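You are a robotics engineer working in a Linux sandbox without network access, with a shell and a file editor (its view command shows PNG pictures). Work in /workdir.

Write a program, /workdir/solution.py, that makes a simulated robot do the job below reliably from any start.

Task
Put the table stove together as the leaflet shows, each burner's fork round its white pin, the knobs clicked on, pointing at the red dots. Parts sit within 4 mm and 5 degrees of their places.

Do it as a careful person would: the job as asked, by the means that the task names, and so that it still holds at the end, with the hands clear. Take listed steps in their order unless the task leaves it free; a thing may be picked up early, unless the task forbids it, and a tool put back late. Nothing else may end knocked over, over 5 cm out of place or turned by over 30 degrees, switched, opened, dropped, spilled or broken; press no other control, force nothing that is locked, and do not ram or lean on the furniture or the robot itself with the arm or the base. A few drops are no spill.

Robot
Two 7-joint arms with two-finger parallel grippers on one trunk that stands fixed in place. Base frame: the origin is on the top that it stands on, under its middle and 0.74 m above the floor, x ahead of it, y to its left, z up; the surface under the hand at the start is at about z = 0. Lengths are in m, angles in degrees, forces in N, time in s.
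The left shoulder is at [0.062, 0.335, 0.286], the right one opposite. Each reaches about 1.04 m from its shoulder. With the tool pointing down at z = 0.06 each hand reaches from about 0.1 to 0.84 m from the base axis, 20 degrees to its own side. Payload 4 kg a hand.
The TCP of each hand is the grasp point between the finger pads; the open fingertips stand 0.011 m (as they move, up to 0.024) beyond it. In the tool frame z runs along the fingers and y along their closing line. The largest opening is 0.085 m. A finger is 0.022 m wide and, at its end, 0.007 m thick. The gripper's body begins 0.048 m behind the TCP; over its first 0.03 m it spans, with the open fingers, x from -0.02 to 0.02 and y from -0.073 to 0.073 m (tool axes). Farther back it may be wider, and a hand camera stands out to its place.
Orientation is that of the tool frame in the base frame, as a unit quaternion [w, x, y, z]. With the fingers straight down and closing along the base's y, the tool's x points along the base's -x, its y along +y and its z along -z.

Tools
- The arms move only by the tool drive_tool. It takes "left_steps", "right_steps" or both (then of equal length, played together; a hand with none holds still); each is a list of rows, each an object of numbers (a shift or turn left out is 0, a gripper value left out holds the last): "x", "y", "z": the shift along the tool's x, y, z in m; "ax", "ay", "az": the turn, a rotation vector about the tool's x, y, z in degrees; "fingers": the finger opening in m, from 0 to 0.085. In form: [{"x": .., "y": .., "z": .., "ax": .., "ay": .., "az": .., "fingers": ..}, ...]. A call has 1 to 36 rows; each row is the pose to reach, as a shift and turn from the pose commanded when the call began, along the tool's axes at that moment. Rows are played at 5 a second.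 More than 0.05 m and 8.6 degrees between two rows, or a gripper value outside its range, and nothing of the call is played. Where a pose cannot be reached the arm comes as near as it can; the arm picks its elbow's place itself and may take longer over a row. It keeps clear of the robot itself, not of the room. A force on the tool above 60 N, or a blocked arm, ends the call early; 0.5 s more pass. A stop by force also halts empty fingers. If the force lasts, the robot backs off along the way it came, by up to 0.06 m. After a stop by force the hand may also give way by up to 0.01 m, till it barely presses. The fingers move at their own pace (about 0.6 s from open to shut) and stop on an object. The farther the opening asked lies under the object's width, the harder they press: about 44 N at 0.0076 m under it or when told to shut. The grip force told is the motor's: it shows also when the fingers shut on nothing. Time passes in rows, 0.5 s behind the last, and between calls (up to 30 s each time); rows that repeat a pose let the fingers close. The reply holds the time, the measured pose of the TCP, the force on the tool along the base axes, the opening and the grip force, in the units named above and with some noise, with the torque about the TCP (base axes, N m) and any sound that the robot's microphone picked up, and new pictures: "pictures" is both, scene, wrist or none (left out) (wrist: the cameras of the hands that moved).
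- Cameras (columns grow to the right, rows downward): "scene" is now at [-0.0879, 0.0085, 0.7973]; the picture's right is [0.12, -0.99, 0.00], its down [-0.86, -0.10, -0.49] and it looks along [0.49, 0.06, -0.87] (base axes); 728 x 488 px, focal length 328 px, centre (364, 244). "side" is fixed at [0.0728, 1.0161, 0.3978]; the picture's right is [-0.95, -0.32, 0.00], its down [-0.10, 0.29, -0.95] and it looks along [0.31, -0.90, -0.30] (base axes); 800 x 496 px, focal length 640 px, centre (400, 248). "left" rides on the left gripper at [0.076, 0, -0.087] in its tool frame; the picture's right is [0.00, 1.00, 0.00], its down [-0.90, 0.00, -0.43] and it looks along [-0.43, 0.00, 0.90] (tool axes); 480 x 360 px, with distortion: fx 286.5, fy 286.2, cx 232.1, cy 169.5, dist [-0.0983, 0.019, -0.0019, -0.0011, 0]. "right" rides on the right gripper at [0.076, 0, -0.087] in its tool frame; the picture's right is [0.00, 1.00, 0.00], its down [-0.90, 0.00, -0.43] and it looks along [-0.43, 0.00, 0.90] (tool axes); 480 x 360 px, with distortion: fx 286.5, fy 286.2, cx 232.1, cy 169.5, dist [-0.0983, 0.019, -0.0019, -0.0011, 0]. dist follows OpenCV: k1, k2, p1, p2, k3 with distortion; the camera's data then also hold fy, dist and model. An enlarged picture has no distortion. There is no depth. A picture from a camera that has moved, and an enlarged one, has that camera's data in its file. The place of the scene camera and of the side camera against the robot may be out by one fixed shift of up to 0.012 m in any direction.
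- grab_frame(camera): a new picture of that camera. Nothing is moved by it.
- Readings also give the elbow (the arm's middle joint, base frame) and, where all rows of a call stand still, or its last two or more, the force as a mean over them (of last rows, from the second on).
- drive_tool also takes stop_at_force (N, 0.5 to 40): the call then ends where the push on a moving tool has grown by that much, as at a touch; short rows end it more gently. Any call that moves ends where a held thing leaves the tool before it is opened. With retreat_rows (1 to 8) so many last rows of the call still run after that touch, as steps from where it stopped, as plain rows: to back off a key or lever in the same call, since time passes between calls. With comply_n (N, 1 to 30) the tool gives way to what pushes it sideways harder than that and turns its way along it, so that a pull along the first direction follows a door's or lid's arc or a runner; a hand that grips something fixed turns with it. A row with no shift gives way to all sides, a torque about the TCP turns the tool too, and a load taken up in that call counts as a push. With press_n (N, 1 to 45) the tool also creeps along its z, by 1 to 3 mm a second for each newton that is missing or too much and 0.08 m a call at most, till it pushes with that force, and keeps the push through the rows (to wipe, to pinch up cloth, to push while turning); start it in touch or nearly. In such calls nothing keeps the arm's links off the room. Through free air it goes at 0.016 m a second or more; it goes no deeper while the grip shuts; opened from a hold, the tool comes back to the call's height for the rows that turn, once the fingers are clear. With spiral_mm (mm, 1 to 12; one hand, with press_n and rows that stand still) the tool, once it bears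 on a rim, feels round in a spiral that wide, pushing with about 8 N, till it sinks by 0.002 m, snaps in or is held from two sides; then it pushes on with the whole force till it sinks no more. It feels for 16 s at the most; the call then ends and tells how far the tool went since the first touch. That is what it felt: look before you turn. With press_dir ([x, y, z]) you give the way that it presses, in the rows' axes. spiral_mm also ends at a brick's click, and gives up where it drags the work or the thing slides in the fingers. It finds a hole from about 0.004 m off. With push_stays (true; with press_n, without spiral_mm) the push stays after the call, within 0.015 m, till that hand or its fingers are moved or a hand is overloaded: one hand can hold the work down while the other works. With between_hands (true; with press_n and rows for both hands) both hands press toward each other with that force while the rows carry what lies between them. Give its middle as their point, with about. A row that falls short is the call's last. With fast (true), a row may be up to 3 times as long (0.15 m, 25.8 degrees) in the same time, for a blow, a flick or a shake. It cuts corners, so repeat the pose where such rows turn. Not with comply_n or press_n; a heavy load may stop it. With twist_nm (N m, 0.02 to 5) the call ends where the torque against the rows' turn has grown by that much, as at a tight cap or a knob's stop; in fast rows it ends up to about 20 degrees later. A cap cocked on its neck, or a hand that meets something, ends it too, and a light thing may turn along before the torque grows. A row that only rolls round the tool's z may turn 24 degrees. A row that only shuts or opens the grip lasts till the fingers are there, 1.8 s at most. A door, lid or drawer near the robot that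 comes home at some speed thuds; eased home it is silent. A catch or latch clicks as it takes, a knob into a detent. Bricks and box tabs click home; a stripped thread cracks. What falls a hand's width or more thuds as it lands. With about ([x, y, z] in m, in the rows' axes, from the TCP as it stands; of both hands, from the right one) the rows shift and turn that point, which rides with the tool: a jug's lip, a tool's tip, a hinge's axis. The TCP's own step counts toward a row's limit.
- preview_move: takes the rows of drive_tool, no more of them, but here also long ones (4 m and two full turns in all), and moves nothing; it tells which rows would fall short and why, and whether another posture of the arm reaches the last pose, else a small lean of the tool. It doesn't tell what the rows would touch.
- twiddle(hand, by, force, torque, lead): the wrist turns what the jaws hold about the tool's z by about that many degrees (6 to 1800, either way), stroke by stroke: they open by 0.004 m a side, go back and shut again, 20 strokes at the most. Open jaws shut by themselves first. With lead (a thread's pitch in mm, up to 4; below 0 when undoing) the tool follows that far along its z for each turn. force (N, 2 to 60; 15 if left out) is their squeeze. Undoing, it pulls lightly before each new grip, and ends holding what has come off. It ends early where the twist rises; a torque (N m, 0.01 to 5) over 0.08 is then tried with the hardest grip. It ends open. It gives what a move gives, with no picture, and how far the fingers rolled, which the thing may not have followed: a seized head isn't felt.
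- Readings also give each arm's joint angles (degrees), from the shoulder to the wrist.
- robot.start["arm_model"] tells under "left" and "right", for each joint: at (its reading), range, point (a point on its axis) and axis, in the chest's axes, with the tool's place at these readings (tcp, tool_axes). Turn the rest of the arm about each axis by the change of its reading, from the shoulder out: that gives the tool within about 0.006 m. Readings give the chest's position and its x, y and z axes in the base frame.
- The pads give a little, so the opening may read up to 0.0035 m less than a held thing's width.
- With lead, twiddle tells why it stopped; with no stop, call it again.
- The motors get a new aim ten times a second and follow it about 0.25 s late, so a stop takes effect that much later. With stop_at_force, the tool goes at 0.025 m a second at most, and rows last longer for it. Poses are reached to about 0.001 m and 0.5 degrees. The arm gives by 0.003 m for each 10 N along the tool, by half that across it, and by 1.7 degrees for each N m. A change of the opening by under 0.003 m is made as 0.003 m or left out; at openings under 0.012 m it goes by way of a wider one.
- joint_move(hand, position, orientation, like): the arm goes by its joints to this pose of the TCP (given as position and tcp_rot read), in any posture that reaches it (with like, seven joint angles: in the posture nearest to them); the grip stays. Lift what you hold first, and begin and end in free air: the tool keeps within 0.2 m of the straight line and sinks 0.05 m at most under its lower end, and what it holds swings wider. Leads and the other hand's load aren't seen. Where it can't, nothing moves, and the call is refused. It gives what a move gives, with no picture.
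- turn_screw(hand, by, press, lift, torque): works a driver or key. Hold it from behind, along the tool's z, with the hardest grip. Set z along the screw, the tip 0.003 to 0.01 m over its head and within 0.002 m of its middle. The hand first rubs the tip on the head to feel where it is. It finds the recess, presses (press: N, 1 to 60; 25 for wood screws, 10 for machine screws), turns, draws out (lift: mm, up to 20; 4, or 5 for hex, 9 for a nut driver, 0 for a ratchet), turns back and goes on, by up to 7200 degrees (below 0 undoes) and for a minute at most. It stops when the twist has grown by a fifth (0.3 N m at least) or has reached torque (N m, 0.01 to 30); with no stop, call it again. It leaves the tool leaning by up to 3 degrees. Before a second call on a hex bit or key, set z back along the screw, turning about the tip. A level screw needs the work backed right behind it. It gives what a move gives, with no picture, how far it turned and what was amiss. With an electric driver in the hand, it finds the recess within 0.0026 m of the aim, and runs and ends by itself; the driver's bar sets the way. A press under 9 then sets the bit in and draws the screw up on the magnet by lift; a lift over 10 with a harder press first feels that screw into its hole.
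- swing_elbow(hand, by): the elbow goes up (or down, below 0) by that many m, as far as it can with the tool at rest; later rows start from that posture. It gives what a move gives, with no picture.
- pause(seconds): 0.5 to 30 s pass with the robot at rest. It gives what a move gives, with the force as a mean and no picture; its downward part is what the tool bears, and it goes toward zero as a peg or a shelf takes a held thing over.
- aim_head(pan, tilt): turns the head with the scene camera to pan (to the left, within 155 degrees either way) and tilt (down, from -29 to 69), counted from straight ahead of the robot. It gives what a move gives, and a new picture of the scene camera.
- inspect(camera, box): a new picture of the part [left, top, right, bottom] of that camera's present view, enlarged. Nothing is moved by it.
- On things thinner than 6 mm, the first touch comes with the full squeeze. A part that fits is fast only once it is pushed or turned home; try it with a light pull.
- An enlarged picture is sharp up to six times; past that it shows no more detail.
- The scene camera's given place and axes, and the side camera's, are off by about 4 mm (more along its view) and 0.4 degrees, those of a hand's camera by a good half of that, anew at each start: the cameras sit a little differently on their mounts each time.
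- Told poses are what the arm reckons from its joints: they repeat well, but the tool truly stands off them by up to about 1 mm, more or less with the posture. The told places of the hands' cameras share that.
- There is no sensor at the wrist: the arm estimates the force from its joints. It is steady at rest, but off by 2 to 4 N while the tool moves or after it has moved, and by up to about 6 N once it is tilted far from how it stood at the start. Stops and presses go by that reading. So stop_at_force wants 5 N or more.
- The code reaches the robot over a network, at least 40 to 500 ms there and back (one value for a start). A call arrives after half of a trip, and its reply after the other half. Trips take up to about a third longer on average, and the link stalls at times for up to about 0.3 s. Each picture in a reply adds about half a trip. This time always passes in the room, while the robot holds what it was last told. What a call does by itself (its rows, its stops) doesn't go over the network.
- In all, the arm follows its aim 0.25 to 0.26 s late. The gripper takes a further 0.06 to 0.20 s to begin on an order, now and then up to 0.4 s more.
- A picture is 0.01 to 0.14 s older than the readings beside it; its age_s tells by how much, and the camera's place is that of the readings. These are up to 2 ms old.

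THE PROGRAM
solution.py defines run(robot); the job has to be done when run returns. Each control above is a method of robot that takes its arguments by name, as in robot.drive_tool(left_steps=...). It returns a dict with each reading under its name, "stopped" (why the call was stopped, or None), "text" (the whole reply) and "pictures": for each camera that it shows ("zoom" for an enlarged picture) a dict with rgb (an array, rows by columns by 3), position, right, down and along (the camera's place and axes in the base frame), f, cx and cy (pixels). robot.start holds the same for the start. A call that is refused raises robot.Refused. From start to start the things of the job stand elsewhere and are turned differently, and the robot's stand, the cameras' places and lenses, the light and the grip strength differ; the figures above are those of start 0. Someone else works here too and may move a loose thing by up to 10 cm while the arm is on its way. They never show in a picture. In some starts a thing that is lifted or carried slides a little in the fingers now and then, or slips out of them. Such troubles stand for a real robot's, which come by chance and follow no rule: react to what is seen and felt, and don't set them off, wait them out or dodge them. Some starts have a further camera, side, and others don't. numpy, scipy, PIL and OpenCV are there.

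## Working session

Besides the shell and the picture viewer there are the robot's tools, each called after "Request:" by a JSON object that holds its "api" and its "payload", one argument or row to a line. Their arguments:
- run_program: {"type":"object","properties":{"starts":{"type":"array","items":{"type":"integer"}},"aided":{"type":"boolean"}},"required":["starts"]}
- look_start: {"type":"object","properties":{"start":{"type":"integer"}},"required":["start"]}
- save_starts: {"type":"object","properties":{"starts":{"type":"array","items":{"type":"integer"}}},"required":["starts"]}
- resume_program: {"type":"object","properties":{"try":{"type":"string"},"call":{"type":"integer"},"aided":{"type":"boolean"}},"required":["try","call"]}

Start 0 reads:
t: 0.0
left_position: [0.3652, 0.0893, 0.3708]
left_tcp_rot: [0.0, 0.0, 1.0, 0.0]
left_contact_force: [0.0, 0.0, 0.0]
left_moment: [0.0, 0.0, 0.0]
left_grip_width: 0.0853
left_grip_force: 0.0
left_joint angles: [24.6, 11.1, -16.9, 82.8, 3.2, 86.5, 138.6]
left_elbow: [0.1349, 0.302, 0.6991]
right_position: [0.3688, -0.2751, 0.3536]
right_tcp_rot: [0.001, 0.0, 1.0, 0.0]
right_contact_force: [0.0, 0.0, 0.0]
right_moment: [0.0, 0.0, 0.0]
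right_grip_width: 0.0853
right_grip_force: 0.2
right_joint angles: [116.4, -30.2, 70.9, 99.2, 28.5, 91.3, 132.5]
right_elbow: [0.1599, -0.511, 0.6519]
chest position: [-0.0001, 0.0002, 0.2856]
chest axes: [[1.0, -0.0002, 0.0], [0.0002, 1.0, 0.0], [0.0, 0.0, 1.0]]
head pan, tilt: [6.7, 60.5]
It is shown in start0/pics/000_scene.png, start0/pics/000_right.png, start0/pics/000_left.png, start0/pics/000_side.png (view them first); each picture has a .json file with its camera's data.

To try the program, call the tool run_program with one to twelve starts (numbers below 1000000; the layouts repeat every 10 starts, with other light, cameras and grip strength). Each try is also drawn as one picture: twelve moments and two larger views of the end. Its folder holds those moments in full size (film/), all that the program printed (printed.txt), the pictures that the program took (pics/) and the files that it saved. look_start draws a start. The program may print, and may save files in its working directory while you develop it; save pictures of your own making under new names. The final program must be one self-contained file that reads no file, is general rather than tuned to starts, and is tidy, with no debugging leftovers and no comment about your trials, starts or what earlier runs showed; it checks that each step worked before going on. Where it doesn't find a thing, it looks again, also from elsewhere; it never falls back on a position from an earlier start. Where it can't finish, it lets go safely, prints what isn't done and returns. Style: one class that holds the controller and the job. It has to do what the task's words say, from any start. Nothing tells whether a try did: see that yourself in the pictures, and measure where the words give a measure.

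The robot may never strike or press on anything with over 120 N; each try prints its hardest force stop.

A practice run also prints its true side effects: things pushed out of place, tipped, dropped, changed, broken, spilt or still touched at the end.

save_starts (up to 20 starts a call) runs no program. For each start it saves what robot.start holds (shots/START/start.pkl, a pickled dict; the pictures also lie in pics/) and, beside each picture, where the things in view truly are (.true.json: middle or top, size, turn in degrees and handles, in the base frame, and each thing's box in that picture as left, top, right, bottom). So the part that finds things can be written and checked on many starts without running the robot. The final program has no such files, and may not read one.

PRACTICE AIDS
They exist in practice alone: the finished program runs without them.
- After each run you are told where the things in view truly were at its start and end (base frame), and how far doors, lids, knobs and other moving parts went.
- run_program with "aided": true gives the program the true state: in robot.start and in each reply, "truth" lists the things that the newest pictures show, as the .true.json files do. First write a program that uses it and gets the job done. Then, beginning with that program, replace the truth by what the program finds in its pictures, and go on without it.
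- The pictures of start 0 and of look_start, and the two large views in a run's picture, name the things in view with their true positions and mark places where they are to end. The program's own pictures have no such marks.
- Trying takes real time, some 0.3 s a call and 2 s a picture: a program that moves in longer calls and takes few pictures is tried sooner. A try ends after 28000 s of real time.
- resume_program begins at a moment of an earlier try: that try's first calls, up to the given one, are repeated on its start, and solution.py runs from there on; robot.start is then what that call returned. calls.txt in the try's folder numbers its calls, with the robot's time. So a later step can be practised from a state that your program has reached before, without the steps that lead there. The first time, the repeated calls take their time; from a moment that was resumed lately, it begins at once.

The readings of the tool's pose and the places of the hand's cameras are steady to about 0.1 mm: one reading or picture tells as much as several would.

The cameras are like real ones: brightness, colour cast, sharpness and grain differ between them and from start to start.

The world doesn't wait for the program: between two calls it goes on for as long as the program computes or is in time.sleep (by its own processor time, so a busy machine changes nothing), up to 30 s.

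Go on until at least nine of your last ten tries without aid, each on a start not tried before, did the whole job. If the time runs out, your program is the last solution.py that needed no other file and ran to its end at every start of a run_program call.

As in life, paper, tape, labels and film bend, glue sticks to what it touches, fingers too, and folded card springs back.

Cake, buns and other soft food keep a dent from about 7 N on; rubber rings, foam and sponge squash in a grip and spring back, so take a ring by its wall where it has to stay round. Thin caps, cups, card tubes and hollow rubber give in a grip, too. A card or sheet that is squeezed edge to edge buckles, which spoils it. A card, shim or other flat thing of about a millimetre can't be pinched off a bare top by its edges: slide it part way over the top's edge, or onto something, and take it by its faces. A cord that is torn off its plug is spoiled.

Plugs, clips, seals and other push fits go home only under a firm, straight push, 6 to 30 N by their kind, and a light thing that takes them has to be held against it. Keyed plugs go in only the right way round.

```bash
cd /workdir; ls -laR . | head -60; nproc; free -g; python3 -c "import cv2, scipy, numpy; print(cv2.__version__, scipy.__version__, numpy.__version__)"; for f in start0/pics/*.json; do echo $f; cat $f; echo; done
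```

```text
.:
total 16
drwxr-xr-x  4 agent agent 4096 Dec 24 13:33 .
drwxr-xr-x 22 root  root  4096 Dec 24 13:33 ..
drwxr-xr-x  2 agent agent 4096 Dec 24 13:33 pics
drwxr-xr-x  3 agent agent 4096 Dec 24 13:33 start0

./pics:
total 8
drwxr-xr-x 2 agent agent 4096 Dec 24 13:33 .
drwxr-xr-x 4 agent agent 4096 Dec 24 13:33 ..

./start0:
total 12
drwxr-xr-x 3 agent agent 4096 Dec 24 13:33 .
drwxr-xr-x 4 agent agent 4096 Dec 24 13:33 ..
drwxr-xr-x 2 agent agent 4096 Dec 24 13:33 pics

./start0/pics:
total 1604
drwxr-xr-x 2 agent agent   4096 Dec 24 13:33 .
drwxr-xr-x 3 agent agent   4096 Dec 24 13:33 ..
-rw-r--r-- 1 agent agent    271 Jan  1  1970 000_left.json
-rw-r--r-- 1 agent agent 229489 Jan  1  1970 000_left.png
-rw-r--r-- 1 agent agent    276 Jan  1  1970 000_right.json
-rw-r--r-- 1 agent agent 235048 Jan  1  1970 000_right.png
-rw-r--r-- 1 agent agent    198 Jan  1  1970 000_scene.json
-rw-r--r-- 1 agent agent 601605 Jan  1  1970 000_scene.png
-rw-r--r-- 1 agent agent    199 Jan  1  1970 000_side.json
-rw-r--r-- 1 agent agent 542970 Jan  1  1970 000_side.png
2
               total        used        free      shared  buff/cache   available
Mem:               3           0           3           0           0           3
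Swap:              0           0           0
4.12.0 1.16.1 2.3.5
start0/pics/000_left.json
{"position": [0.29, 0.0888, 0.4577], "right": [0.0012, 1.0, -0.0], "down": [0.9022, -0.0011, 0.4314], "along": [0.4314, -0.0005, -0.9022], "f": 286.5, "cx": 232.1, "cy": 169.5, "fy": 286.2, "dist": [-0.0983, 0.019, -0.0019, -0.0011, 0], "model": "radial", "age_s": 0.023}
start0/pics/000_right.json
{"position": [0.2931, -0.2759, 0.4403], "right": [0.0007, 1.0, 0.0001], "down": [0.9015, -0.0007, 0.4328], "along": [0.4328, -0.0001, -0.9015], "f": 286.5, "cx": 232.1, "cy": 169.5, "fy": 286.2, "dist": [-0.0983, 0.019, -0.0019, -0.0011, 0], "model": "radial", "age_s": 0.031}
start0/pics/000_scene.json
{"position": [-0.0879, 0.0085, 0.7973], "right": [0.1172, -0.9931, 0.0], "down": [-0.8642, -0.102, -0.4928], "along": [0.4894, 0.0578, -0.8702], "f": 328.2, "cx": 364.0, "cy": 244.0, "age_s": 0.049}
start0/pics/000_side.json
{"position": [0.0728, 1.0161, 0.3978], "right": [-0.9462, -0.3237, 0.0], "down": [-0.0984, 0.2876, -0.9527], "along": [0.3084, -0.9014, -0.3039], "f": 640.0, "cx": 400.0, "cy": 248.0, "age_s": 0.092}
```

View /workdir/start0/pics/000_scene.png

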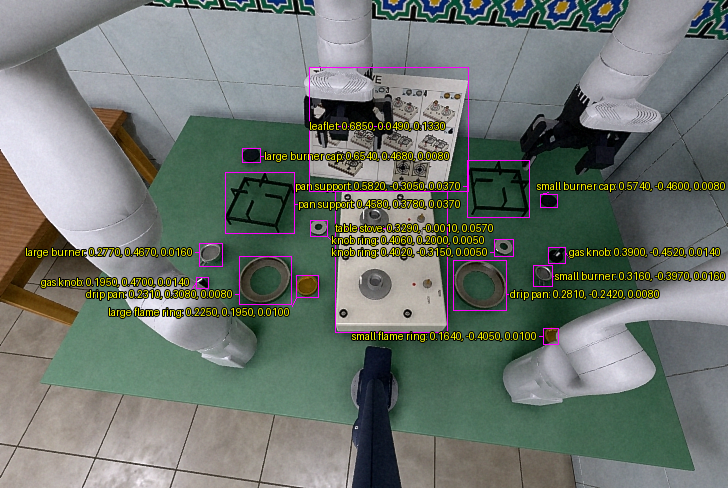

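View /workdir/start0/pics/000_right.png

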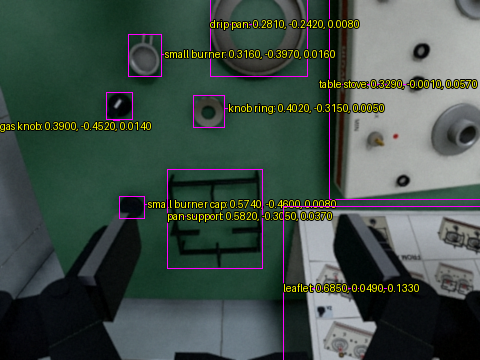

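View /workdir/start0/pics/000_left.png

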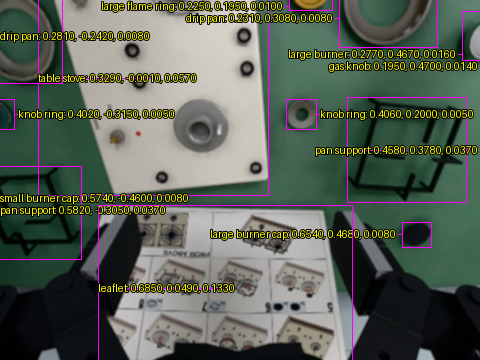

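View /workdir/start0/pics/000_side.png

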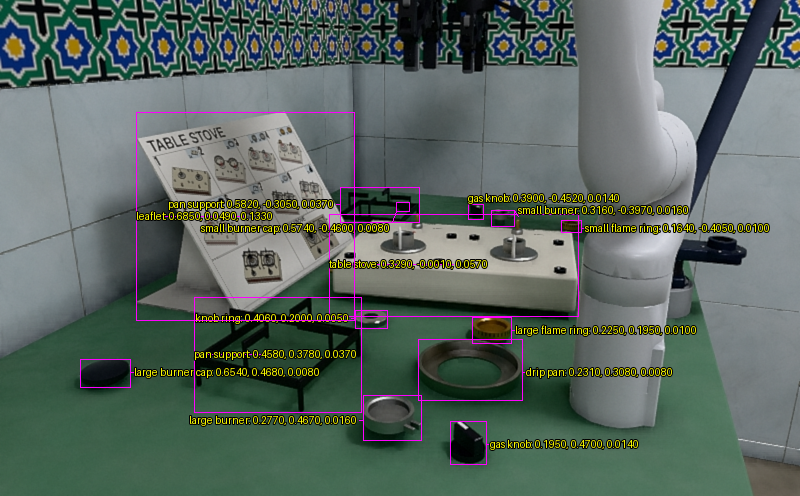

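Request:
{"api": "save_starts", "payload": {
  "starts": [0,1,2,3,4,5,6,7,8,9]
}}

```text
shots/0: start.pkl, pics/000_scene.true.json, pics/000_right.true.json, pics/000_left.true.json, pics/000_side.true.json
shots/1: start.pkl, pics/000_scene.true.json, pics/000_right.true.json, pics/000_left.true.json, pics/000_side.true.json
shots/2: start.pkl, pics/000_scene.true.json, pics/000_right.true.json, pics/000_left.true.json, pics/000_side.true.json
shots/3: start.pkl, pics/000_scene.true.json, pics/000_right.true.json, pics/000_left.true.json, pics/000_side.true.json
shots/4: start.pkl, pics/000_scene.true.json, pics/000_right.true.json, pics/000_left.true.json, pics/000_side.true.json
shots/5: start.pkl, pics/000_scene.true.json, pics/000_right.true.json, pics/000_left.true.json, pics/000_side.true.json
shots/6: start.pkl, pics/000_scene.true.json, pics/000_right.true.json, pics/000_left.true.json, pics/000_side.true.json
shots/7: start.pkl, pics/000_scene.true.json, pics/000_right.true.json, pics/000_left.true.json, pics/000_side.true.json
shots/8: start.pkl, pics/000_scene.true.json, pics/000_right.true.json, pics/000_left.true.json, pics/000_side.true.json
shots/9: start.pkl, pics/000_scene.true.json, pics/000_right.true.json, pics/000_left.true.json, pics/000_side.true.json
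```

Request:
{"api": "look_start", "payload": {
  "start": 1
}}

```text
t: 0.0
left_position: [0.5414, -0.0471, 0.3073]
left_tcp_rot: [0.0, 0.0, 1.0, 0.001]
left_contact_force: [0.0, 0.0, 0.0]
left_moment: [0.0, 0.0, 0.0]
left_grip_width: 0.0853
left_grip_force: 0.0
left_joint angles: [33.3, 46.3, -15.1, 37.8, 11.0, 96.9, 137.4]
left_elbow: [0.316, 0.1681, 0.578]
right_position: [0.1679, -0.6626, 0.3492]
right_tcp_rot: [0.0, 0.0, 1.0, 0.0]
right_contact_force: [0.0, 0.0, 0.0]
right_moment: [0.0, 0.0, 0.0]
right_grip_width: 0.0853
right_grip_force: 0.0
right_joint angles: [-56.2, 5.0, 17.8, 93.6, -1.6, 81.6, -105.8]
right_elbow: [0.0769, -0.365, 0.705]
chest position: [-0.0002, -0.0001, 0.2857]
chest axes: [[1.0, -0.0002, 0.0], [0.0002, 1.0, 0.0], [0.0, 0.0, 1.0]]
head pan, tilt: [-19.3, 59.8]
pictures: runs/002_start1/pics/000_scene.png, runs/002_start1/pics/000_right.png, runs/002_start1/pics/000_left.png, runs/002_start1/pics/000_side.png
```

```bash
cd /workdir; ls -R shots/0 runs; cat shots/0/pics/000_scene.true.json; python3 -c "
import pickle
d=pickle.load(open('shots/0/start.pkl','rb'))
for k,v in d.items():
    if k=='pictures':
        for c,p in v.items(): print(c,{a:(b.shape if a=='rgb' else b) for a,b in p.items()})
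    else: print(k,repr(v))
"
```

```text
runs:
002_start1

runs/002_start1:
pics

runs/002_start1/pics:
000_left.json
000_left.png
000_right.json
000_right.png
000_scene.json
000_scene.png
000_side.json
000_side.png

shots/0:
pics
start.pkl

shots/0/pics:
000_left.json
000_left.png
000_left.true.json
000_right.json
000_right.png
000_right.true.json
000_scene.json
000_scene.png
000_scene.true.json
000_side.json
000_side.png
000_side.true.json
{"time_s": 0.0, "things": [{"name": "table stove", "centre": [0.329, -0.001, 0.057], "size": [0.398, 0.25, 0.113], "yaw": 6.0, "tilt": 0, "foot_top_z": [0.0, 0.113], "box": [335, 191, 447, 332]}, {"name": "drip pan", "centre": [0.231, 0.308, 0.008], "size": [0.13, 0.13, 0.016], "yaw": -85.0, "tilt": 0, "foot_top_z": [0.0, 0.016], "box": [239, 256, 291, 304]}, {"name": "large burner", "centre": [0.277, 0.467, 0.016], "size": [0.054, 0.065, 0.031], "yaw": 70.0, "tilt": 0, "foot_top_z": [0.0, 0.031], "box": [199, 243, 222, 266]}, {"name": "large flame ring", "centre": [0.225, 0.195, 0.01], "size": [0.054, 0.054, 0.019], "yaw": 0.0, "tilt": 0, "foot_top_z": [0.0, 0.019], "box": [296, 275, 318, 297]}, {"name": "large burner cap", "centre": [0.654, 0.468, 0.008], "size": [0.056, 0.056, 0.016], "yaw": 35.0, "tilt": 0, "foot_top_z": [0.0, 0.016], "box": [242, 148, 260, 162]}, {"name": "pan support", "centre": [0.458, 0.378, 0.037], "size": [0.151, 0.151, 0.074], "yaw": -94.0, "tilt": 0, "foot_top_z": [0.0, 0.074], "box": [225, 172, 294, 233]}, {"name": "knob ring", "centre": [0.406, 0.2, 0.005], "size": [0.048, 0.048, 0.009], "yaw": -119.0, "tilt": 0, "foot_top_z": [0.0, 0.009], "box": [310, 220, 327, 236]}, {"name": "drip pan", "centre": [0.281, -0.242, 0.008], "size": [0.13, 0.13, 0.016], "yaw": -83.0, "tilt": 0, "foot_top_z": [0.0, 0.016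], "box": [453, 260, 506, 310]}, {"name": "small burner", "centre": [0.316, -0.397, 0.016], "size": [0.042, 0.053, 0.031], "yaw": 77.0, "tilt": 0, "foot_top_z": [0.0, 0.031], "box": [533, 265, 552, 286]}, {"name": "small flame ring", "centre": [0.164, -0.405, 0.01], "size": [0.042, 0.042, 0.019], "yaw": -90.0, "tilt": 0, "foot_top_z": [0.0, 0.019], "box": [543, 328, 558, 344]}, {"name": "small burner cap", "centre": [0.574, -0.46, 0.008], "size": [0.044, 0.044, 0.016], "yaw": -75.0, "tilt": 0, "foot_top_z": [0.0, 0.016], "box": [540, 194, 557, 207]}, {"name": "pan support", "centre": [0.582, -0.305, 0.037], "size": [0.151, 0.151, 0.074], "yaw": 3.0, "tilt": 0, "foot_top_z": [0.0, 0.074], "box": [467, 160, 529, 217]}, {"name": "knob ring", "centre": [0.402, -0.315, 0.005], "size": [0.048, 0.048, 0.009], "yaw": -83.0, "tilt": 0, "foot_top_z": [0.0, 0.009], "box": [494, 239, 513, 256]}, {"name": "gas knob", "centre": [0.195, 0.47, 0.014], "size": [0.036, 0.036, 0.027], "yaw": -130.0, "tilt": 0, "foot_top_z": [0.0, 0.027], "box": [196, 277, 208, 288]}, {"name": "gas knob", "centre": [0.39, -0.452, 0.014], "size": [0.036, 0.036, 0.027], "yaw": 48.0, "tilt": 0, "foot_top_z": [0.0, 0.027], "box": [548, 247, 565, 263]}, {"name": "leaflet", "centre": [0.685, 0.049, 0.133], "size": [0.42, 0.193, 0.265], "yaw": -92.0, "tilt": 0, "foot_top_z": [0.0, 0.265], "box": [309, 67, 468, 191]}]}stopped None
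text 't: 0.0\nleft_position: [0.3652, 0.0893, 0.3708]\nleft_tcp_rot: [0.0, 0.0, 1.0, 0.0]\nleft_contact_force: [0.0, 0.0, 0.0]\nleft_moment: [0.0, 0.0, 0.0]\nleft_grip_width: 0.0853\nleft_grip_force: 0.0\nleft_joint angles: [24.6, 11.1, -16.9, 82.8, 3.2, 86.5, 138.6]\nleft_elbow: [0.1349, 0.302, 0.6991]\nright_position: [0.3688, -0.2751, 0.3536]\nright_tcp_rot: [0.001, 0.0, 1.0, 0.0]\nright_contact_force: [0.0, 0.0, 0.0]\nright_moment: [0.0, 0.0, 0.0]\nright_grip_width: 0.0853\nright_grip_force: 0.2\nright_joint angles: [116.4, -30.2, 70.9, 99.2, 28.5, 91.3, 132.5]\nright_elbow: [0.1599, -0.511, 0.6519]\nchest position: [-0.0001, 0.0002, 0.2856]\nchest axes: [[1.0, -0.0002, 0.0], [0.0002, 1.0, 0.0], [0.0, 0.0, 1.0]]\nhead pan, tilt: [6.7, 60.5]'
t 0.0
left_position [0.3652, 0.0893, 0.3708]
left_tcp_rot [0.0, 0.0, 1.0, 0.0]
left_contact_force [0.0, 0.0, 0.0]
left_moment [0.0, 0.0, 0.0]
left_grip_width 0.0853
left_grip_force 0.0
left_joint angles [24.6, 11.1, -16.9, 82.8, 3.2, 86.5, 138.6]
left_elbow [0.1349, 0.302, 0.6991]
right_position [0.3688, -0.2751, 0.3536]
right_tcp_rot [0.001, 0.0, 1.0, 0.0]
right_contact_force [0.0, 0.0, 0.0]
right_moment [0.0, 0.0, 0.0]
right_grip_width 0.0853
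right_grip_force 0.2
right_joint angles [116.4, -30.2, 70.9, 99.2, 28.5, 91.3, 132.5]
right_elbow [0.1599, -0.511, 0.6519]
chest position [-0.0001, 0.0002, 0.2856]
chest axes [[1.0, -0.0002, 0.0], [0.0002, 1.0, 0.0], [0.0, 0.0, 1.0]]
head pan, tilt [6.7, 60.5]
scene {'position': array([-0.0879,  0.0085,  0.7973]), 'right': array([ 0.1172, -0.9931,  0.    ]), 'down': array([-0.8642, -0.102 , -0.4928]), 'along': array([ 0.4894,  0.0578, -0.8702]), 'f': 328.2, 'cx': 364.0, 'cy': 244.0, 'age_s': 0.049, 'rgb': (488, 728, 3)}
right {'position': array([ 0.2931, -0.2759,  0.4403]), 'right': array([7.e-04, 1.e+00, 1.e-04]), 'down': array([ 9.015e-01, -7.000e-04,  4.328e-01]), 'along': array([ 4.328e-01, -1.000e-04, -9.015e-01]), 'f': 286.5, 'cx': 232.1, 'cy': 169.5, 'fy': 286.2, 'dist': array([-0.0983,  0.019 , -0.0019, -0.0011,  0.    ]), 'model': 'radial', 'age_s': 0.031, 'rgb': (360, 480, 3)}
left {'position': array([0.29  , 0.0888, 0.4577]), 'right': array([ 0.0012,  1.    , -0.    ]), 'down': array([ 0.9022, -0.0011,  0.4314]), 'along': array([ 4.314e-01, -5.000e-04, -9.022e-01]), 'f': 286.5, 'cx': 232.1, 'cy': 169.5, 'fy': 286.2, 'dist': array([-0.0983,  0.019 , -0.0019, -0.0011,  0.    ]), 'model': 'radial', 'age_s': 0.023, 'rgb': (360, 480, 3)}
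side {'position': array([0.0728, 1.0161, 0.3978]), 'right': array([-0.9462, -0.3237,  0.    ]), 'down': array([-0.0984,  0.2876, -0.9527]), 'along': array([ 0.3084, -0.9014, -0.3039]), 'f': 640.0, 'cx': 400.0, 'cy': 248.0, 'age_s': 0.092, 'rgb': (496, 800, 3)}
arm_model {'left': {'at': [24.6, 11.13, -16.93, 82.81, 3.22, 86.54, 138.57], 'range': [[-175.0, 175.0], [-126.0, 126.0], [-175.0, 175.0], [2.0, 145.0], [-175.0, 175.0], [-117.0, 117.0], [-175.0, 175.0]], 'point': [[0.06, 0.33, -0.1283], [0.0622, 0.3349, 0.0], [0.1018, 0.3238, 0.2065], [0.1346, 0.3021, 0.4132], [0.2864, 0.1596, 0.401], [0.3655, 0.0895, 0.3946], [0.3654, 0.0894, 0.2271]], 'axis': [[0.0, 0.0, -1.0], [0.4164, 0.9092, 0.0], [0.1756, -0.0804, 0.9812], [0.6581, 0.7508, -0.0562], [0.7484, -0.6605, -0.0604], [0.6617, 0.7497, -0.0001], [-0.0001, -0.0001, -1.0]], 'slides': [False, False, False, False, False, False, False], 'tcp': [0.3654, 0.0894, 0.0851], 'tool_axes': [[-1.0, 0.0, 0.0001], [0.0, 1.0, -0.0001], [-0.0001, -0.0001, -1.0]]}, 'right': {'at': [116.41, -30.21, 70.91, 99.21, 28.46, 91.31, 132.52], 'range': [[-175.0, 175.0], [-126.0, 126.0], [-175.0, 175.0], [2.0, 145.0], [-175.0, 175.0], [-117.0, 117.0], [-175.0, 175.0]], 'point': [[0.06, -0.33, -0.1283], [0.0648, -0.3276, 0.0], [0.1176, -0.4196, 0.1818], [0.1605, -0.5107, 0.3667], [0.2971, -0.3534, 0.3747], [0.3686, -0.2752, 0.3773], [0.3687, -0.275, 0.2098]], 'axis': [[0.0, 0.0, 1.0], [-0.8957, -0.4448, 0.0], [-0.2238, 0.4507, -0.8641], [-0.6562, 0.5859, 0.4756], [-0.6756, -0.7369, -0.0242], [-0.7371, 0.6758, -0.0009], [-0.0016, -0.0003, 1.0]], 'slides': [False, False, False, False, False, False, False], 'tcp': [0.3689, -0.275, 0.0678], 'tool_axes': [[-1.0, -0.0001, -0.0016], [-0.0001, 1.0, 0.0003], [0.0016, 0.0003, -1.0]]}}
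```

View /workdir/runs/002_start1/pics/000_scene.png

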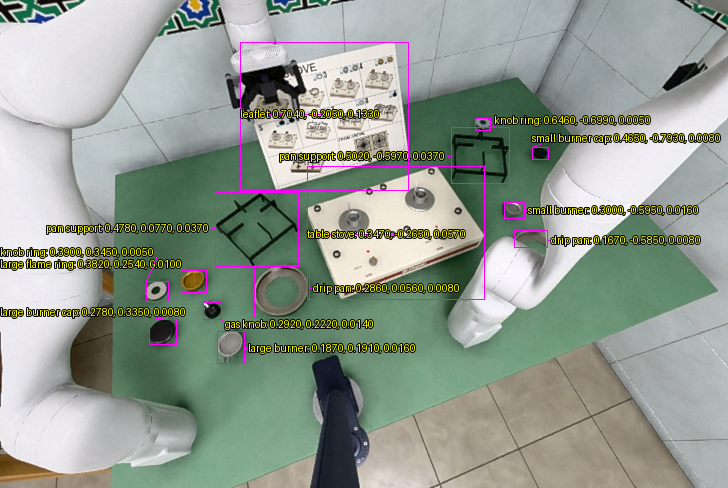

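```bash
cd /workdir; mkdir -p tmp; python3 -c "
import json,glob
for s in range(10):
    th={}
    print('--- start',s, [f.split('/')[-1] for f in glob.glob(f'shots/{s}/pics/*.png')])
    for f in glob.glob(f'shots/{s}/pics/*.true.json'):
        for t in json.load(open(f))['things']:
            th[(t['name'],tuple(t['centre']))]=t
    for k in sorted(th):
        t=th[k]; print('  ',t['name'],t['centre'],t['size'],t['yaw'],t['tilt'],t['foot_top_z'], {a:b for a,b in t.items() if a not in('name','centre','size','yaw','tilt','foot_top_z','box')} or '')
"
python3 -c "
import cv2,numpy as np
im=[cv2.imread(f'shots/{s}/pics/000_scene.png') for s in range(10)]
print([i.shape for i in im])
cv2.imwrite('tmp/a.png',np.vstack([np.hstack(im[0:2]),np.hstack(im[2:4]),np.hstack(im[4:6])]))
cv2.imwrite('tmp/b.png',np.vstack([np.hstack(im[6:8]),np.hstack(im[8:10])]))
"
```

```text
--- start 0 ['000_scene.png', '000_left.png', '000_right.png', '000_side.png']
   drip pan [0.231, 0.308, 0.008] [0.13, 0.13, 0.016] -85.0 0 [0.0, 0.016] 
   drip pan [0.281, -0.242, 0.008] [0.13, 0.13, 0.016] -83.0 0 [0.0, 0.016] 
   gas knob [0.195, 0.47, 0.014] [0.036, 0.036, 0.027] -130.0 0 [0.0, 0.027] 
   gas knob [0.39, -0.452, 0.014] [0.036, 0.036, 0.027] 48.0 0 [0.0, 0.027] 
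   knob ring [0.402, -0.315, 0.005] [0.048, 0.048, 0.009] -83.0 0 [0.0, 0.009] 
   knob ring [0.406, 0.2, 0.005] [0.048, 0.048, 0.009] -119.0 0 [0.0, 0.009] 
   large burner [0.277, 0.467, 0.016] [0.054, 0.065, 0.031] 70.0 0 [0.0, 0.031] 
   large burner cap [0.654, 0.468, 0.008] [0.056, 0.056, 0.016] 35.0 0 [0.0, 0.016] 
   large flame ring [0.225, 0.195, 0.01] [0.054, 0.054, 0.019] 0.0 0 [0.0, 0.019] 
   leaflet [0.685, 0.049, 0.133] [0.42, 0.193, 0.265] -92.0 0 [0.0, 0.265] 
   pan support [0.458, 0.378, 0.037] [0.151, 0.151, 0.074] -94.0 0 [0.0, 0.074] 
   pan support [0.582, -0.305, 0.037] [0.151, 0.151, 0.074] 3.0 0 [0.0, 0.074] 
   small burner [0.316, -0.397, 0.016] [0.042, 0.053, 0.031] 77.0 0 [0.0, 0.031] 
   small burner cap [0.574, -0.46, 0.008] [0.044, 0.044, 0.016] -75.0 0 [0.0, 0.016] 
   small flame ring [0.164, -0.405, 0.01] [0.042, 0.042, 0.019] -90.0 0 [0.0, 0.019] 
   table stove [0.329, -0.001, 0.057] [0.398, 0.25, 0.113] 6.0 0 [0.0, 0.113] 
--- start 1 ['000_scene.png', '000_left.png', '000_right.png', '000_side.png']
   drip pan [0.167, -0.585, 0.008] [0.13, 0.13, 0.016] -12.0 0 [0.0, 0.016] 
   drip pan [0.286, 0.056, 0.008] [0.13, 0.13, 0.016] -81.0 0 [0.0, 0.016] 
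   gas knob [0.292, 0.222, 0.014] [0.036, 0.036, 0.027] -59.0 0 [0.0, 0.027] 
   gas knob [0.314, -0.74, 0.014] [0.036, 0.036, 0.027] 25.0 0 [0.0, 0.027] 
   knob ring [0.39, 0.345, 0.005] [0.048, 0.048, 0.009] 83.0 0 [0.0, 0.009] 
   knob ring [0.646, -0.699, 0.005] [0.048, 0.048, 0.009] 90.0 0 [0.0, 0.009] 
   large burner [0.187, 0.191, 0.016] [0.054, 0.065, 0.031] 63.0 0 [0.0, 0.031] 
   large burner cap [0.278, 0.335, 0.008] [0.056, 0.056, 0.016] -89.0 0 [0.0, 0.016] 
   large flame ring [0.382, 0.254, 0.01] [0.054, 0.054, 0.019] 45.0 0 [0.0, 0.019] 
   leaflet [0.704, -0.205, 0.133] [0.42, 0.193, 0.265] -88.0 0 [0.0, 0.265] 
   pan support [0.478, 0.077, 0.037] [0.151, 0.151, 0.074] 26.0 0 [0.0, 0.074] 
   pan support [0.502, -0.597, 0.037] [0.151, 0.151, 0.074] -26.0 0 [0.0, 0.074] 
   small burner [0.3, -0.595, 0.016] [0.042, 0.053, 0.031] -174.0 0 [0.0, 0.031] 
   small burner cap [0.465, -0.793, 0.008] [0.044, 0.044, 0.016] -72.0 0 [0.0, 0.016] 
   small flame ring [0.217, -0.72, 0.01] [0.042, 0.042, 0.019] -168.0 0 [0.0, 0.019] 
   table stove [0.347, -0.265, 0.057] [0.398, 0.25, 0.113] -87.0 0 [0.0, 0.113] 
--- start 2 ['000_scene.png', '000_left.png', '000_right.png', '000_side.png']
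   drip pan [0.197, -0.288, 0.008] [0.13, 0.13, 0.016] 86.0 0 [0.0, 0.016] 
   drip pan [0.223, 0.314, 0.008] [0.13, 0.13, 0.016] -25.0 0 [0.0, 0.016] 
   gas knob [0.322, -0.412, 0.014] [0.036, 0.036, 0.027] -111.0 0 [0.0, 0.027] 
   gas knob [0.436, 0.545, 0.014] [0.036, 0.036, 0.027] 32.0 0 [0.0, 0.027] 
   knob ring [0.646, -0.475, 0.005] [0.048, 0.048, 0.009] -76.0 0 [0.0, 0.009] 
   knob ring [0.65, 0.537, 0.005] [0.048, 0.048, 0.009] 147.0 0 [0.0, 0.009] 
   large burner [0.206, 0.486, 0.016] [0.054, 0.065, 0.031] -155.0 0 [0.0, 0.031] 
   large burner cap [0.635, 0.355, 0.008] [0.056, 0.056, 0.016] 147.0 0 [0.0, 0.016] 
   large flame ring [0.459, 0.39, 0.01] [0.054, 0.054, 0.019] 69.0 0 [0.0, 0.019] 
   leaflet [0.705, -0.027, 0.133] [0.42, 0.193, 0.265] -89.0 0 [0.0, 0.265] 
   pan support [0.484, 0.194, 0.037] [0.151, 0.151, 0.074] 103.0 0 [0.0, 0.074] 
   pan support [0.494, -0.301, 0.037] [0.151, 0.151, 0.074] -93.0 0 [0.0, 0.074] 
   small burner [0.126, -0.439, 0.016] [0.042, 0.053, 0.031] 160.0 0 [0.0, 0.031] 
   small burner cap [0.405, -0.427, 0.008] [0.044, 0.044, 0.016] 90.0 0 [0.0, 0.016] 
   small flame ring [0.424, -0.498, 0.01] [0.042, 0.042, 0.019] 118.0 0 [0.0, 0.019] 
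   table stove [0.318, -0.049, 0.057] [0.398, 0.25, 0.113] -180.0 0 [0.0, 0.113] 
--- start 3 ['000_scene.png', '000_left.png', '000_right.png', '000_side.png']
   drip pan [0.198, 0.03, 0.008] [0.13, 0.13, 0.016] -97.0 0 [0.0, 0.016] 
   drip pan [0.29, -0.55, 0.008] [0.13, 0.13, 0.016] -90.0 0 [0.0, 0.016] 
   gas knob [0.226, -0.72, 0.014] [0.036, 0.036, 0.027] -6.0 0 [0.0, 0.027] 
   gas knob [0.305, 0.334, 0.014] [0.036, 0.036, 0.027] -93.0 0 [0.0, 0.027] 
   knob ring [0.35, 0.053, 0.005] [0.048, 0.048, 0.009] -147.0 0 [0.0, 0.009] 
   knob ring [0.509, -0.716, 0.005] [0.048, 0.048, 0.009] 92.0 0 [0.0, 0.009] 
   large burner [0.218, 0.158, 0.016] [0.054, 0.065, 0.031] -158.0 0 [0.0, 0.031] 
   large burner cap [0.17, 0.302, 0.008] [0.056, 0.056, 0.016] 100.0 0 [0.0, 0.016] 
   large flame ring [0.415, 0.345, 0.01] [0.054, 0.054, 0.019] 133.0 0 [0.0, 0.019] 
   leaflet [0.706, -0.351, 0.133] [0.42, 0.193, 0.265] -90.0 0 [0.0, 0.265] 
   pan support [0.452, -0.555, 0.037] [0.151, 0.151, 0.074] -92.0 0 [0.0, 0.074] 
   pan support [0.501, 0.041, 0.037] [0.151, 0.151, 0.074] -10.0 0 [0.0, 0.074] 
   small burner [0.102, -0.595, 0.016] [0.042, 0.053, 0.031] 159.0 0 [0.0, 0.031] 
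   small burner cap [0.358, -0.777, 0.008] [0.044, 0.044, 0.016] 149.0 0 [0.0, 0.016] 
   small flame ring [0.16, -0.391, 0.01] [0.042, 0.042, 0.019] 150.0 0 [0.0, 0.019] 
   table stove [0.356, -0.26, 0.057] [0.398, 0.25, 0.113] -90.0 0 [0.0, 0.113] 
--- start 4 ['000_scene.png', '000_left.png', '000_right.png', '000_side.png']
   drip pan [0.216, -0.259, 0.008] [0.13, 0.13, 0.016] -88.0 0 [0.0, 0.016] 
   drip pan [0.262, 0.338, 0.008] [0.13, 0.13, 0.016] -100.0 0 [0.0, 0.016] 
   gas knob [0.182, -0.499, 0.014] [0.036, 0.036, 0.027] 135.0 0 [0.0, 0.027] 
   gas knob [0.206, 0.565, 0.014] [0.036, 0.036, 0.027] 77.0 0 [0.0, 0.027] 
   knob ring [0.441, 0.638, 0.005] [0.048, 0.048, 0.009] 5.0 0 [0.0, 0.009] 
   knob ring [0.614, -0.419, 0.005] [0.048, 0.048, 0.009] 31.0 0 [0.0, 0.009] 
   large burner [0.146, 0.478, 0.016] [0.054, 0.065, 0.031] 36.0 0 [0.0, 0.031] 
   large burner cap [0.292, 0.479, 0.008] [0.056, 0.056, 0.016] 160.0 0 [0.0, 0.016] 
   large flame ring [0.57, 0.563, 0.01] [0.054, 0.054, 0.019] 7.0 0 [0.0, 0.019] 
   leaflet [0.683, -0.008, 0.133] [0.42, 0.193, 0.265] -89.0 0 [0.0, 0.265] 
   pan support [0.466, -0.31, 0.037] [0.151, 0.151, 0.074] 0.0 0 [0.0, 0.074] 
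   pan support [0.475, 0.363, 0.037] [0.151, 0.151, 0.074] -76.0 0 [0.0, 0.074] 
   small burner [0.25, -0.398, 0.016] [0.042, 0.053, 0.031] -56.0 0 [0.0, 0.031] 
   small burner cap [0.623, -0.319, 0.008] [0.044, 0.044, 0.016] 44.0 0 [0.0, 0.016] 
   small flame ring [0.552, -0.502, 0.01] [0.042, 0.042, 0.019] -7.0 0 [0.0, 0.019] 
   table stove [0.334, 0.036, 0.057] [0.398, 0.25, 0.113] -25.0 0 [0.0, 0.113] 
--- start 5 ['000_scene.png', '000_left.png', '000_right.png', '000_side.png']
   drip pan [0.211, 0.324, 0.008] [0.13, 0.13, 0.016] 6.0 0 [0.0, 0.016] 
   drip pan [0.291, -0.232, 0.008] [0.13, 0.13, 0.016] -149.0 0 [0.0, 0.016] 
   gas knob [0.248, 0.527, 0.014] [0.036, 0.036, 0.027] -101.0 0 [0.0, 0.027] 
   gas knob [0.33, -0.477, 0.014] [0.036, 0.036, 0.027] 33.0 0 [0.0, 0.027] 
   knob ring [0.204, -0.462, 0.005] [0.048, 0.048, 0.009] 15.0 0 [0.0, 0.009] 
   knob ring [0.587, 0.605, 0.005] [0.048, 0.048, 0.009] -151.0 0 [0.0, 0.009] 
   large burner [0.114, 0.523, 0.016] [0.054, 0.065, 0.031] -135.0 0 [0.0, 0.031] 
   large burner cap [0.645, 0.424, 0.008] [0.056, 0.056, 0.016] 118.0 0 [0.0, 0.016] 
   large flame ring [0.366, 0.504, 0.01] [0.054, 0.054, 0.019] -104.0 0 [0.0, 0.019] 
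   leaflet [0.677, 0.083, 0.133] [0.42, 0.193, 0.265] -93.0 0 [0.0, 0.265] 
   pan support [0.465, 0.337, 0.037] [0.151, 0.151, 0.074] -102.0 0 [0.0, 0.074] 
   pan support [0.527, -0.287, 0.037] [0.151, 0.151, 0.074] -68.0 0 [0.0, 0.074] 
   small burner [0.202, -0.371, 0.016] [0.042, 0.053, 0.031] -56.0 0 [0.0, 0.031] 
   small burner cap [0.481, -0.461, 0.008] [0.044, 0.044, 0.016] 150.0 0 [0.0, 0.016] 
   small flame ring [0.376, -0.385, 0.01] [0.042, 0.042, 0.019] 135.0 0 [0.0, 0.019] 
   table stove [0.302, 0.043, 0.057] [0.398, 0.25, 0.113] 175.0 0 [0.0, 0.113] 
--- start 6 ['000_scene.png', '000_left.png', '000_right.png', '000_side.png']
   drip pan [0.2, 0.034, 0.008] [0.13, 0.13, 0.016] 62.0 0 [0.0, 0.016] 
   drip pan [0.249, -0.572, 0.008] [0.13, 0.13, 0.016] -84.0 0 [0.0, 0.016] 
   gas knob [0.155, 0.204, 0.014] [0.036, 0.036, 0.027] -14.0 0 [0.0, 0.027] 
   gas knob [0.246, -0.72, 0.014] [0.036, 0.036, 0.027] 95.0 0 [0.0, 0.027] 
   knob ring [0.339, 0.178, 0.005] [0.048, 0.048, 0.009] -54.0 0 [0.0, 0.009] 
   knob ring [0.564, -0.793, 0.005] [0.048, 0.048, 0.009] -116.0 0 [0.0, 0.009] 
   large burner [0.039, 0.126, 0.016] [0.054, 0.065, 0.031] 150.0 0 [0.0, 0.031] 
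   large burner cap [0.286, 0.276, 0.008] [0.056, 0.056, 0.016] 107.0 0 [0.0, 0.016] 
   large flame ring [0.057, -0.115, 0.01] [0.054, 0.054, 0.019] 131.0 0 [0.0, 0.019] 
   leaflet [0.606, -0.272, 0.133] [0.42, 0.193, 0.265] -91.0 0 [0.0, 0.265] 
   pan support [0.533, -0.645, 0.037] [0.151, 0.151, 0.074] -170.0 0 [0.0, 0.074] 
   pan support [0.592, 0.15, 0.037] [0.151, 0.151, 0.074] -122.0 0 [0.0, 0.074] 
   small burner [0.13, -0.701, 0.016] [0.042, 0.053, 0.031] 174.0 0 [0.0, 0.031] 
   small burner cap [0.229, -0.826, 0.008] [0.044, 0.044, 0.016] -75.0 0 [0.0, 0.016] 
   small flame ring [0.366, -0.836, 0.01] [0.042, 0.042, 0.019] 153.0 0 [0.0, 0.019] 
   table stove [0.316, -0.276, 0.057] [0.398, 0.25, 0.113] -93.0 0 [0.0, 0.113] 
--- start 7 ['000_scene.png', '000_left.png', '000_right.png', '000_side.png']
   drip pan [0.062, -0.603, 0.008] [0.13, 0.13, 0.016] 160.0 0 [0.0, 0.016] 
   drip pan [0.188, 0.041, 0.008] [0.13, 0.13, 0.016] 40.0 0 [0.0, 0.016] 
   gas knob [0.175, 0.189, 0.014] [0.036, 0.036, 0.027] 111.0 0 [0.0, 0.027] 
   gas knob [0.269, -0.844, 0.014] [0.036, 0.036, 0.027] 165.0 0 [0.0, 0.027] 
   knob ring [0.439, 0.18, 0.005] [0.048, 0.048, 0.009] 170.0 0 [0.0, 0.009] 
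   knob ring [0.454, -0.879, 0.005] [0.048, 0.048, 0.009] -129.0 0 [0.0, 0.009] 
   large burner [0.095, 0.185, 0.016] [0.054, 0.065, 0.031] -67.0 0 [0.0, 0.031] 
   large burner cap [0.371, 0.261, 0.008] [0.056, 0.056, 0.016] 150.0 0 [0.0, 0.016] 
   large flame ring [0.606, 0.115, 0.01] [0.054, 0.054, 0.019] -8.0 0 [0.0, 0.019] 
   leaflet [0.634, -0.305, 0.133] [0.42, 0.193, 0.265] -88.0 0 [0.0, 0.265] 
   pan support [0.387, 0.021, 0.037] [0.151, 0.151, 0.074] -100.0 0 [0.0, 0.074] 
   pan support [0.416, -0.618, 0.037] [0.151, 0.151, 0.074] 173.0 0 [0.0, 0.074] 
   small burner [0.261, -0.739, 0.016] [0.042, 0.053, 0.031] 18.0 0 [0.0, 0.031] 
   small burner cap [0.476, -0.789, 0.008] [0.044, 0.044, 0.016] 114.0 0 [0.0, 0.016] 
   small flame ring [0.257, -0.593, 0.01] [0.042, 0.042, 0.019] -34.0 0 [0.0, 0.019] 
   table stove [0.254, -0.296, 0.057] [0.398, 0.25, 0.113] 93.0 0 [0.0, 0.113] 
--- start 8 ['000_scene.png', '000_left.png', '000_right.png', '000_side.png']
   drip pan [0.096, 0.172, 0.008] [0.13, 0.13, 0.016] -169.0 0 [0.0, 0.016] 
   drip pan [0.383, -0.368, 0.008] [0.13, 0.13, 0.016] -78.0 0 [0.0, 0.016] 
   gas knob [0.24, -0.549, 0.014] [0.036, 0.036, 0.027] -137.0 0 [0.0, 0.027] 
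   gas knob [0.258, 0.427, 0.014] [0.036, 0.036, 0.027] -10.0 0 [0.0, 0.027] 
   knob ring [0.283, 0.349, 0.005] [0.048, 0.048, 0.009] -26.0 0 [0.0, 0.009] 
   knob ring [0.525, -0.604, 0.005] [0.048, 0.048, 0.009] 173.0 0 [0.0, 0.009] 
   large burner [0.174, 0.441, 0.016] [0.054, 0.065, 0.031] 64.0 0 [0.0, 0.031] 
   large burner cap [0.468, 0.421, 0.008] [0.056, 0.056, 0.016] -88.0 0 [0.0, 0.016] 
   large flame ring [0.383, 0.536, 0.01] [0.054, 0.054, 0.019] -87.0 0 [0.0, 0.019] 
   leaflet [0.71, -0.005, 0.133] [0.42, 0.193, 0.265] -89.0 0 [0.0, 0.265] 
   pan support [0.486, 0.277, 0.037] [0.151, 0.151, 0.074] 84.0 0 [0.0, 0.074] 
   pan support [0.608, -0.381, 0.037] [0.151, 0.151, 0.074] 145.0 0 [0.0, 0.074] 
   small burner [0.135, -0.516, 0.016] [0.042, 0.053, 0.031] 83.0 0 [0.0, 0.031] 
   small burner cap [0.392, -0.571, 0.008] [0.044, 0.044, 0.016] -180.0 0 [0.0, 0.016] 
   small flame ring [0.181, -0.379, 0.01] [0.042, 0.042, 0.019] 9.0 0 [0.0, 0.019] 
   table stove [0.353, -0.069, 0.057] [0.398, 0.25, 0.113] -89.0 0 [0.0, 0.113] 
--- start 9 ['000_scene.png', '000_left.png', '000_right.png', '000_side.png']
   drip pan [0.044, -0.504, 0.008] [0.13, 0.13, 0.016] 85.0 0 [0.0, 0.016] 
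   drip pan [0.193, 0.072, 0.008] [0.13, 0.13, 0.016] -55.0 0 [0.0, 0.016] 
   gas knob [0.116, -0.826, 0.014] [0.036, 0.036, 0.027] 148.0 0 [0.0, 0.027] 
   gas knob [0.22, 0.374, 0.014] [0.036, 0.036, 0.027] 162.0 0 [0.0, 0.027] 
   knob ring [0.389, 0.282, 0.005] [0.048, 0.048, 0.009] 149.0 0 [0.0, 0.009] 
   knob ring [0.497, -0.516, 0.005] [0.048, 0.048, 0.009] 13.0 0 [0.0, 0.009] 
   large burner [0.027, 0.202, 0.016] [0.054, 0.065, 0.031] 157.0 0 [0.0, 0.031] 
   large burner cap [0.529, 0.095, 0.008] [0.056, 0.056, 0.016] 76.0 0 [0.0, 0.016] 
   large flame ring [0.25, 0.226, 0.01] [0.054, 0.054, 0.019] 165.0 0 [0.0, 0.019] 
   leaflet [0.583, -0.232, 0.133] [0.42, 0.193, 0.265] -91.0 0 [0.0, 0.265] 
   pan support [0.351, -0.536, 0.037] [0.151, 0.151, 0.074] -90.0 0 [0.0, 0.074] 
   pan support [0.379, 0.09, 0.037] [0.151, 0.151, 0.074] 2.0 0 [0.0, 0.074] 
   small burner [0.02, -0.727, 0.016] [0.042, 0.053, 0.031] 14.0 0 [0.0, 0.031] 
   small burner cap [0.262, -0.697, 0.008] [0.044, 0.044, 0.016] 146.0 0 [0.0, 0.016] 
   small flame ring [0.446, -0.673, 0.01] [0.042, 0.042, 0.019] 9.0 0 [0.0, 0.019] 
   table stove [0.295, -0.242, 0.057] [0.398, 0.25, 0.113] -90.0 0 [0.0, 0.113] 
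[(488, 728, 3), (488, 728, 3), (488, 728, 3), (488, 728, 3), (488, 728, 3), (488, 728, 3), (488, 728, 3), (488, 728, 3), (488, 728, 3), (488, 728, 3)]
```

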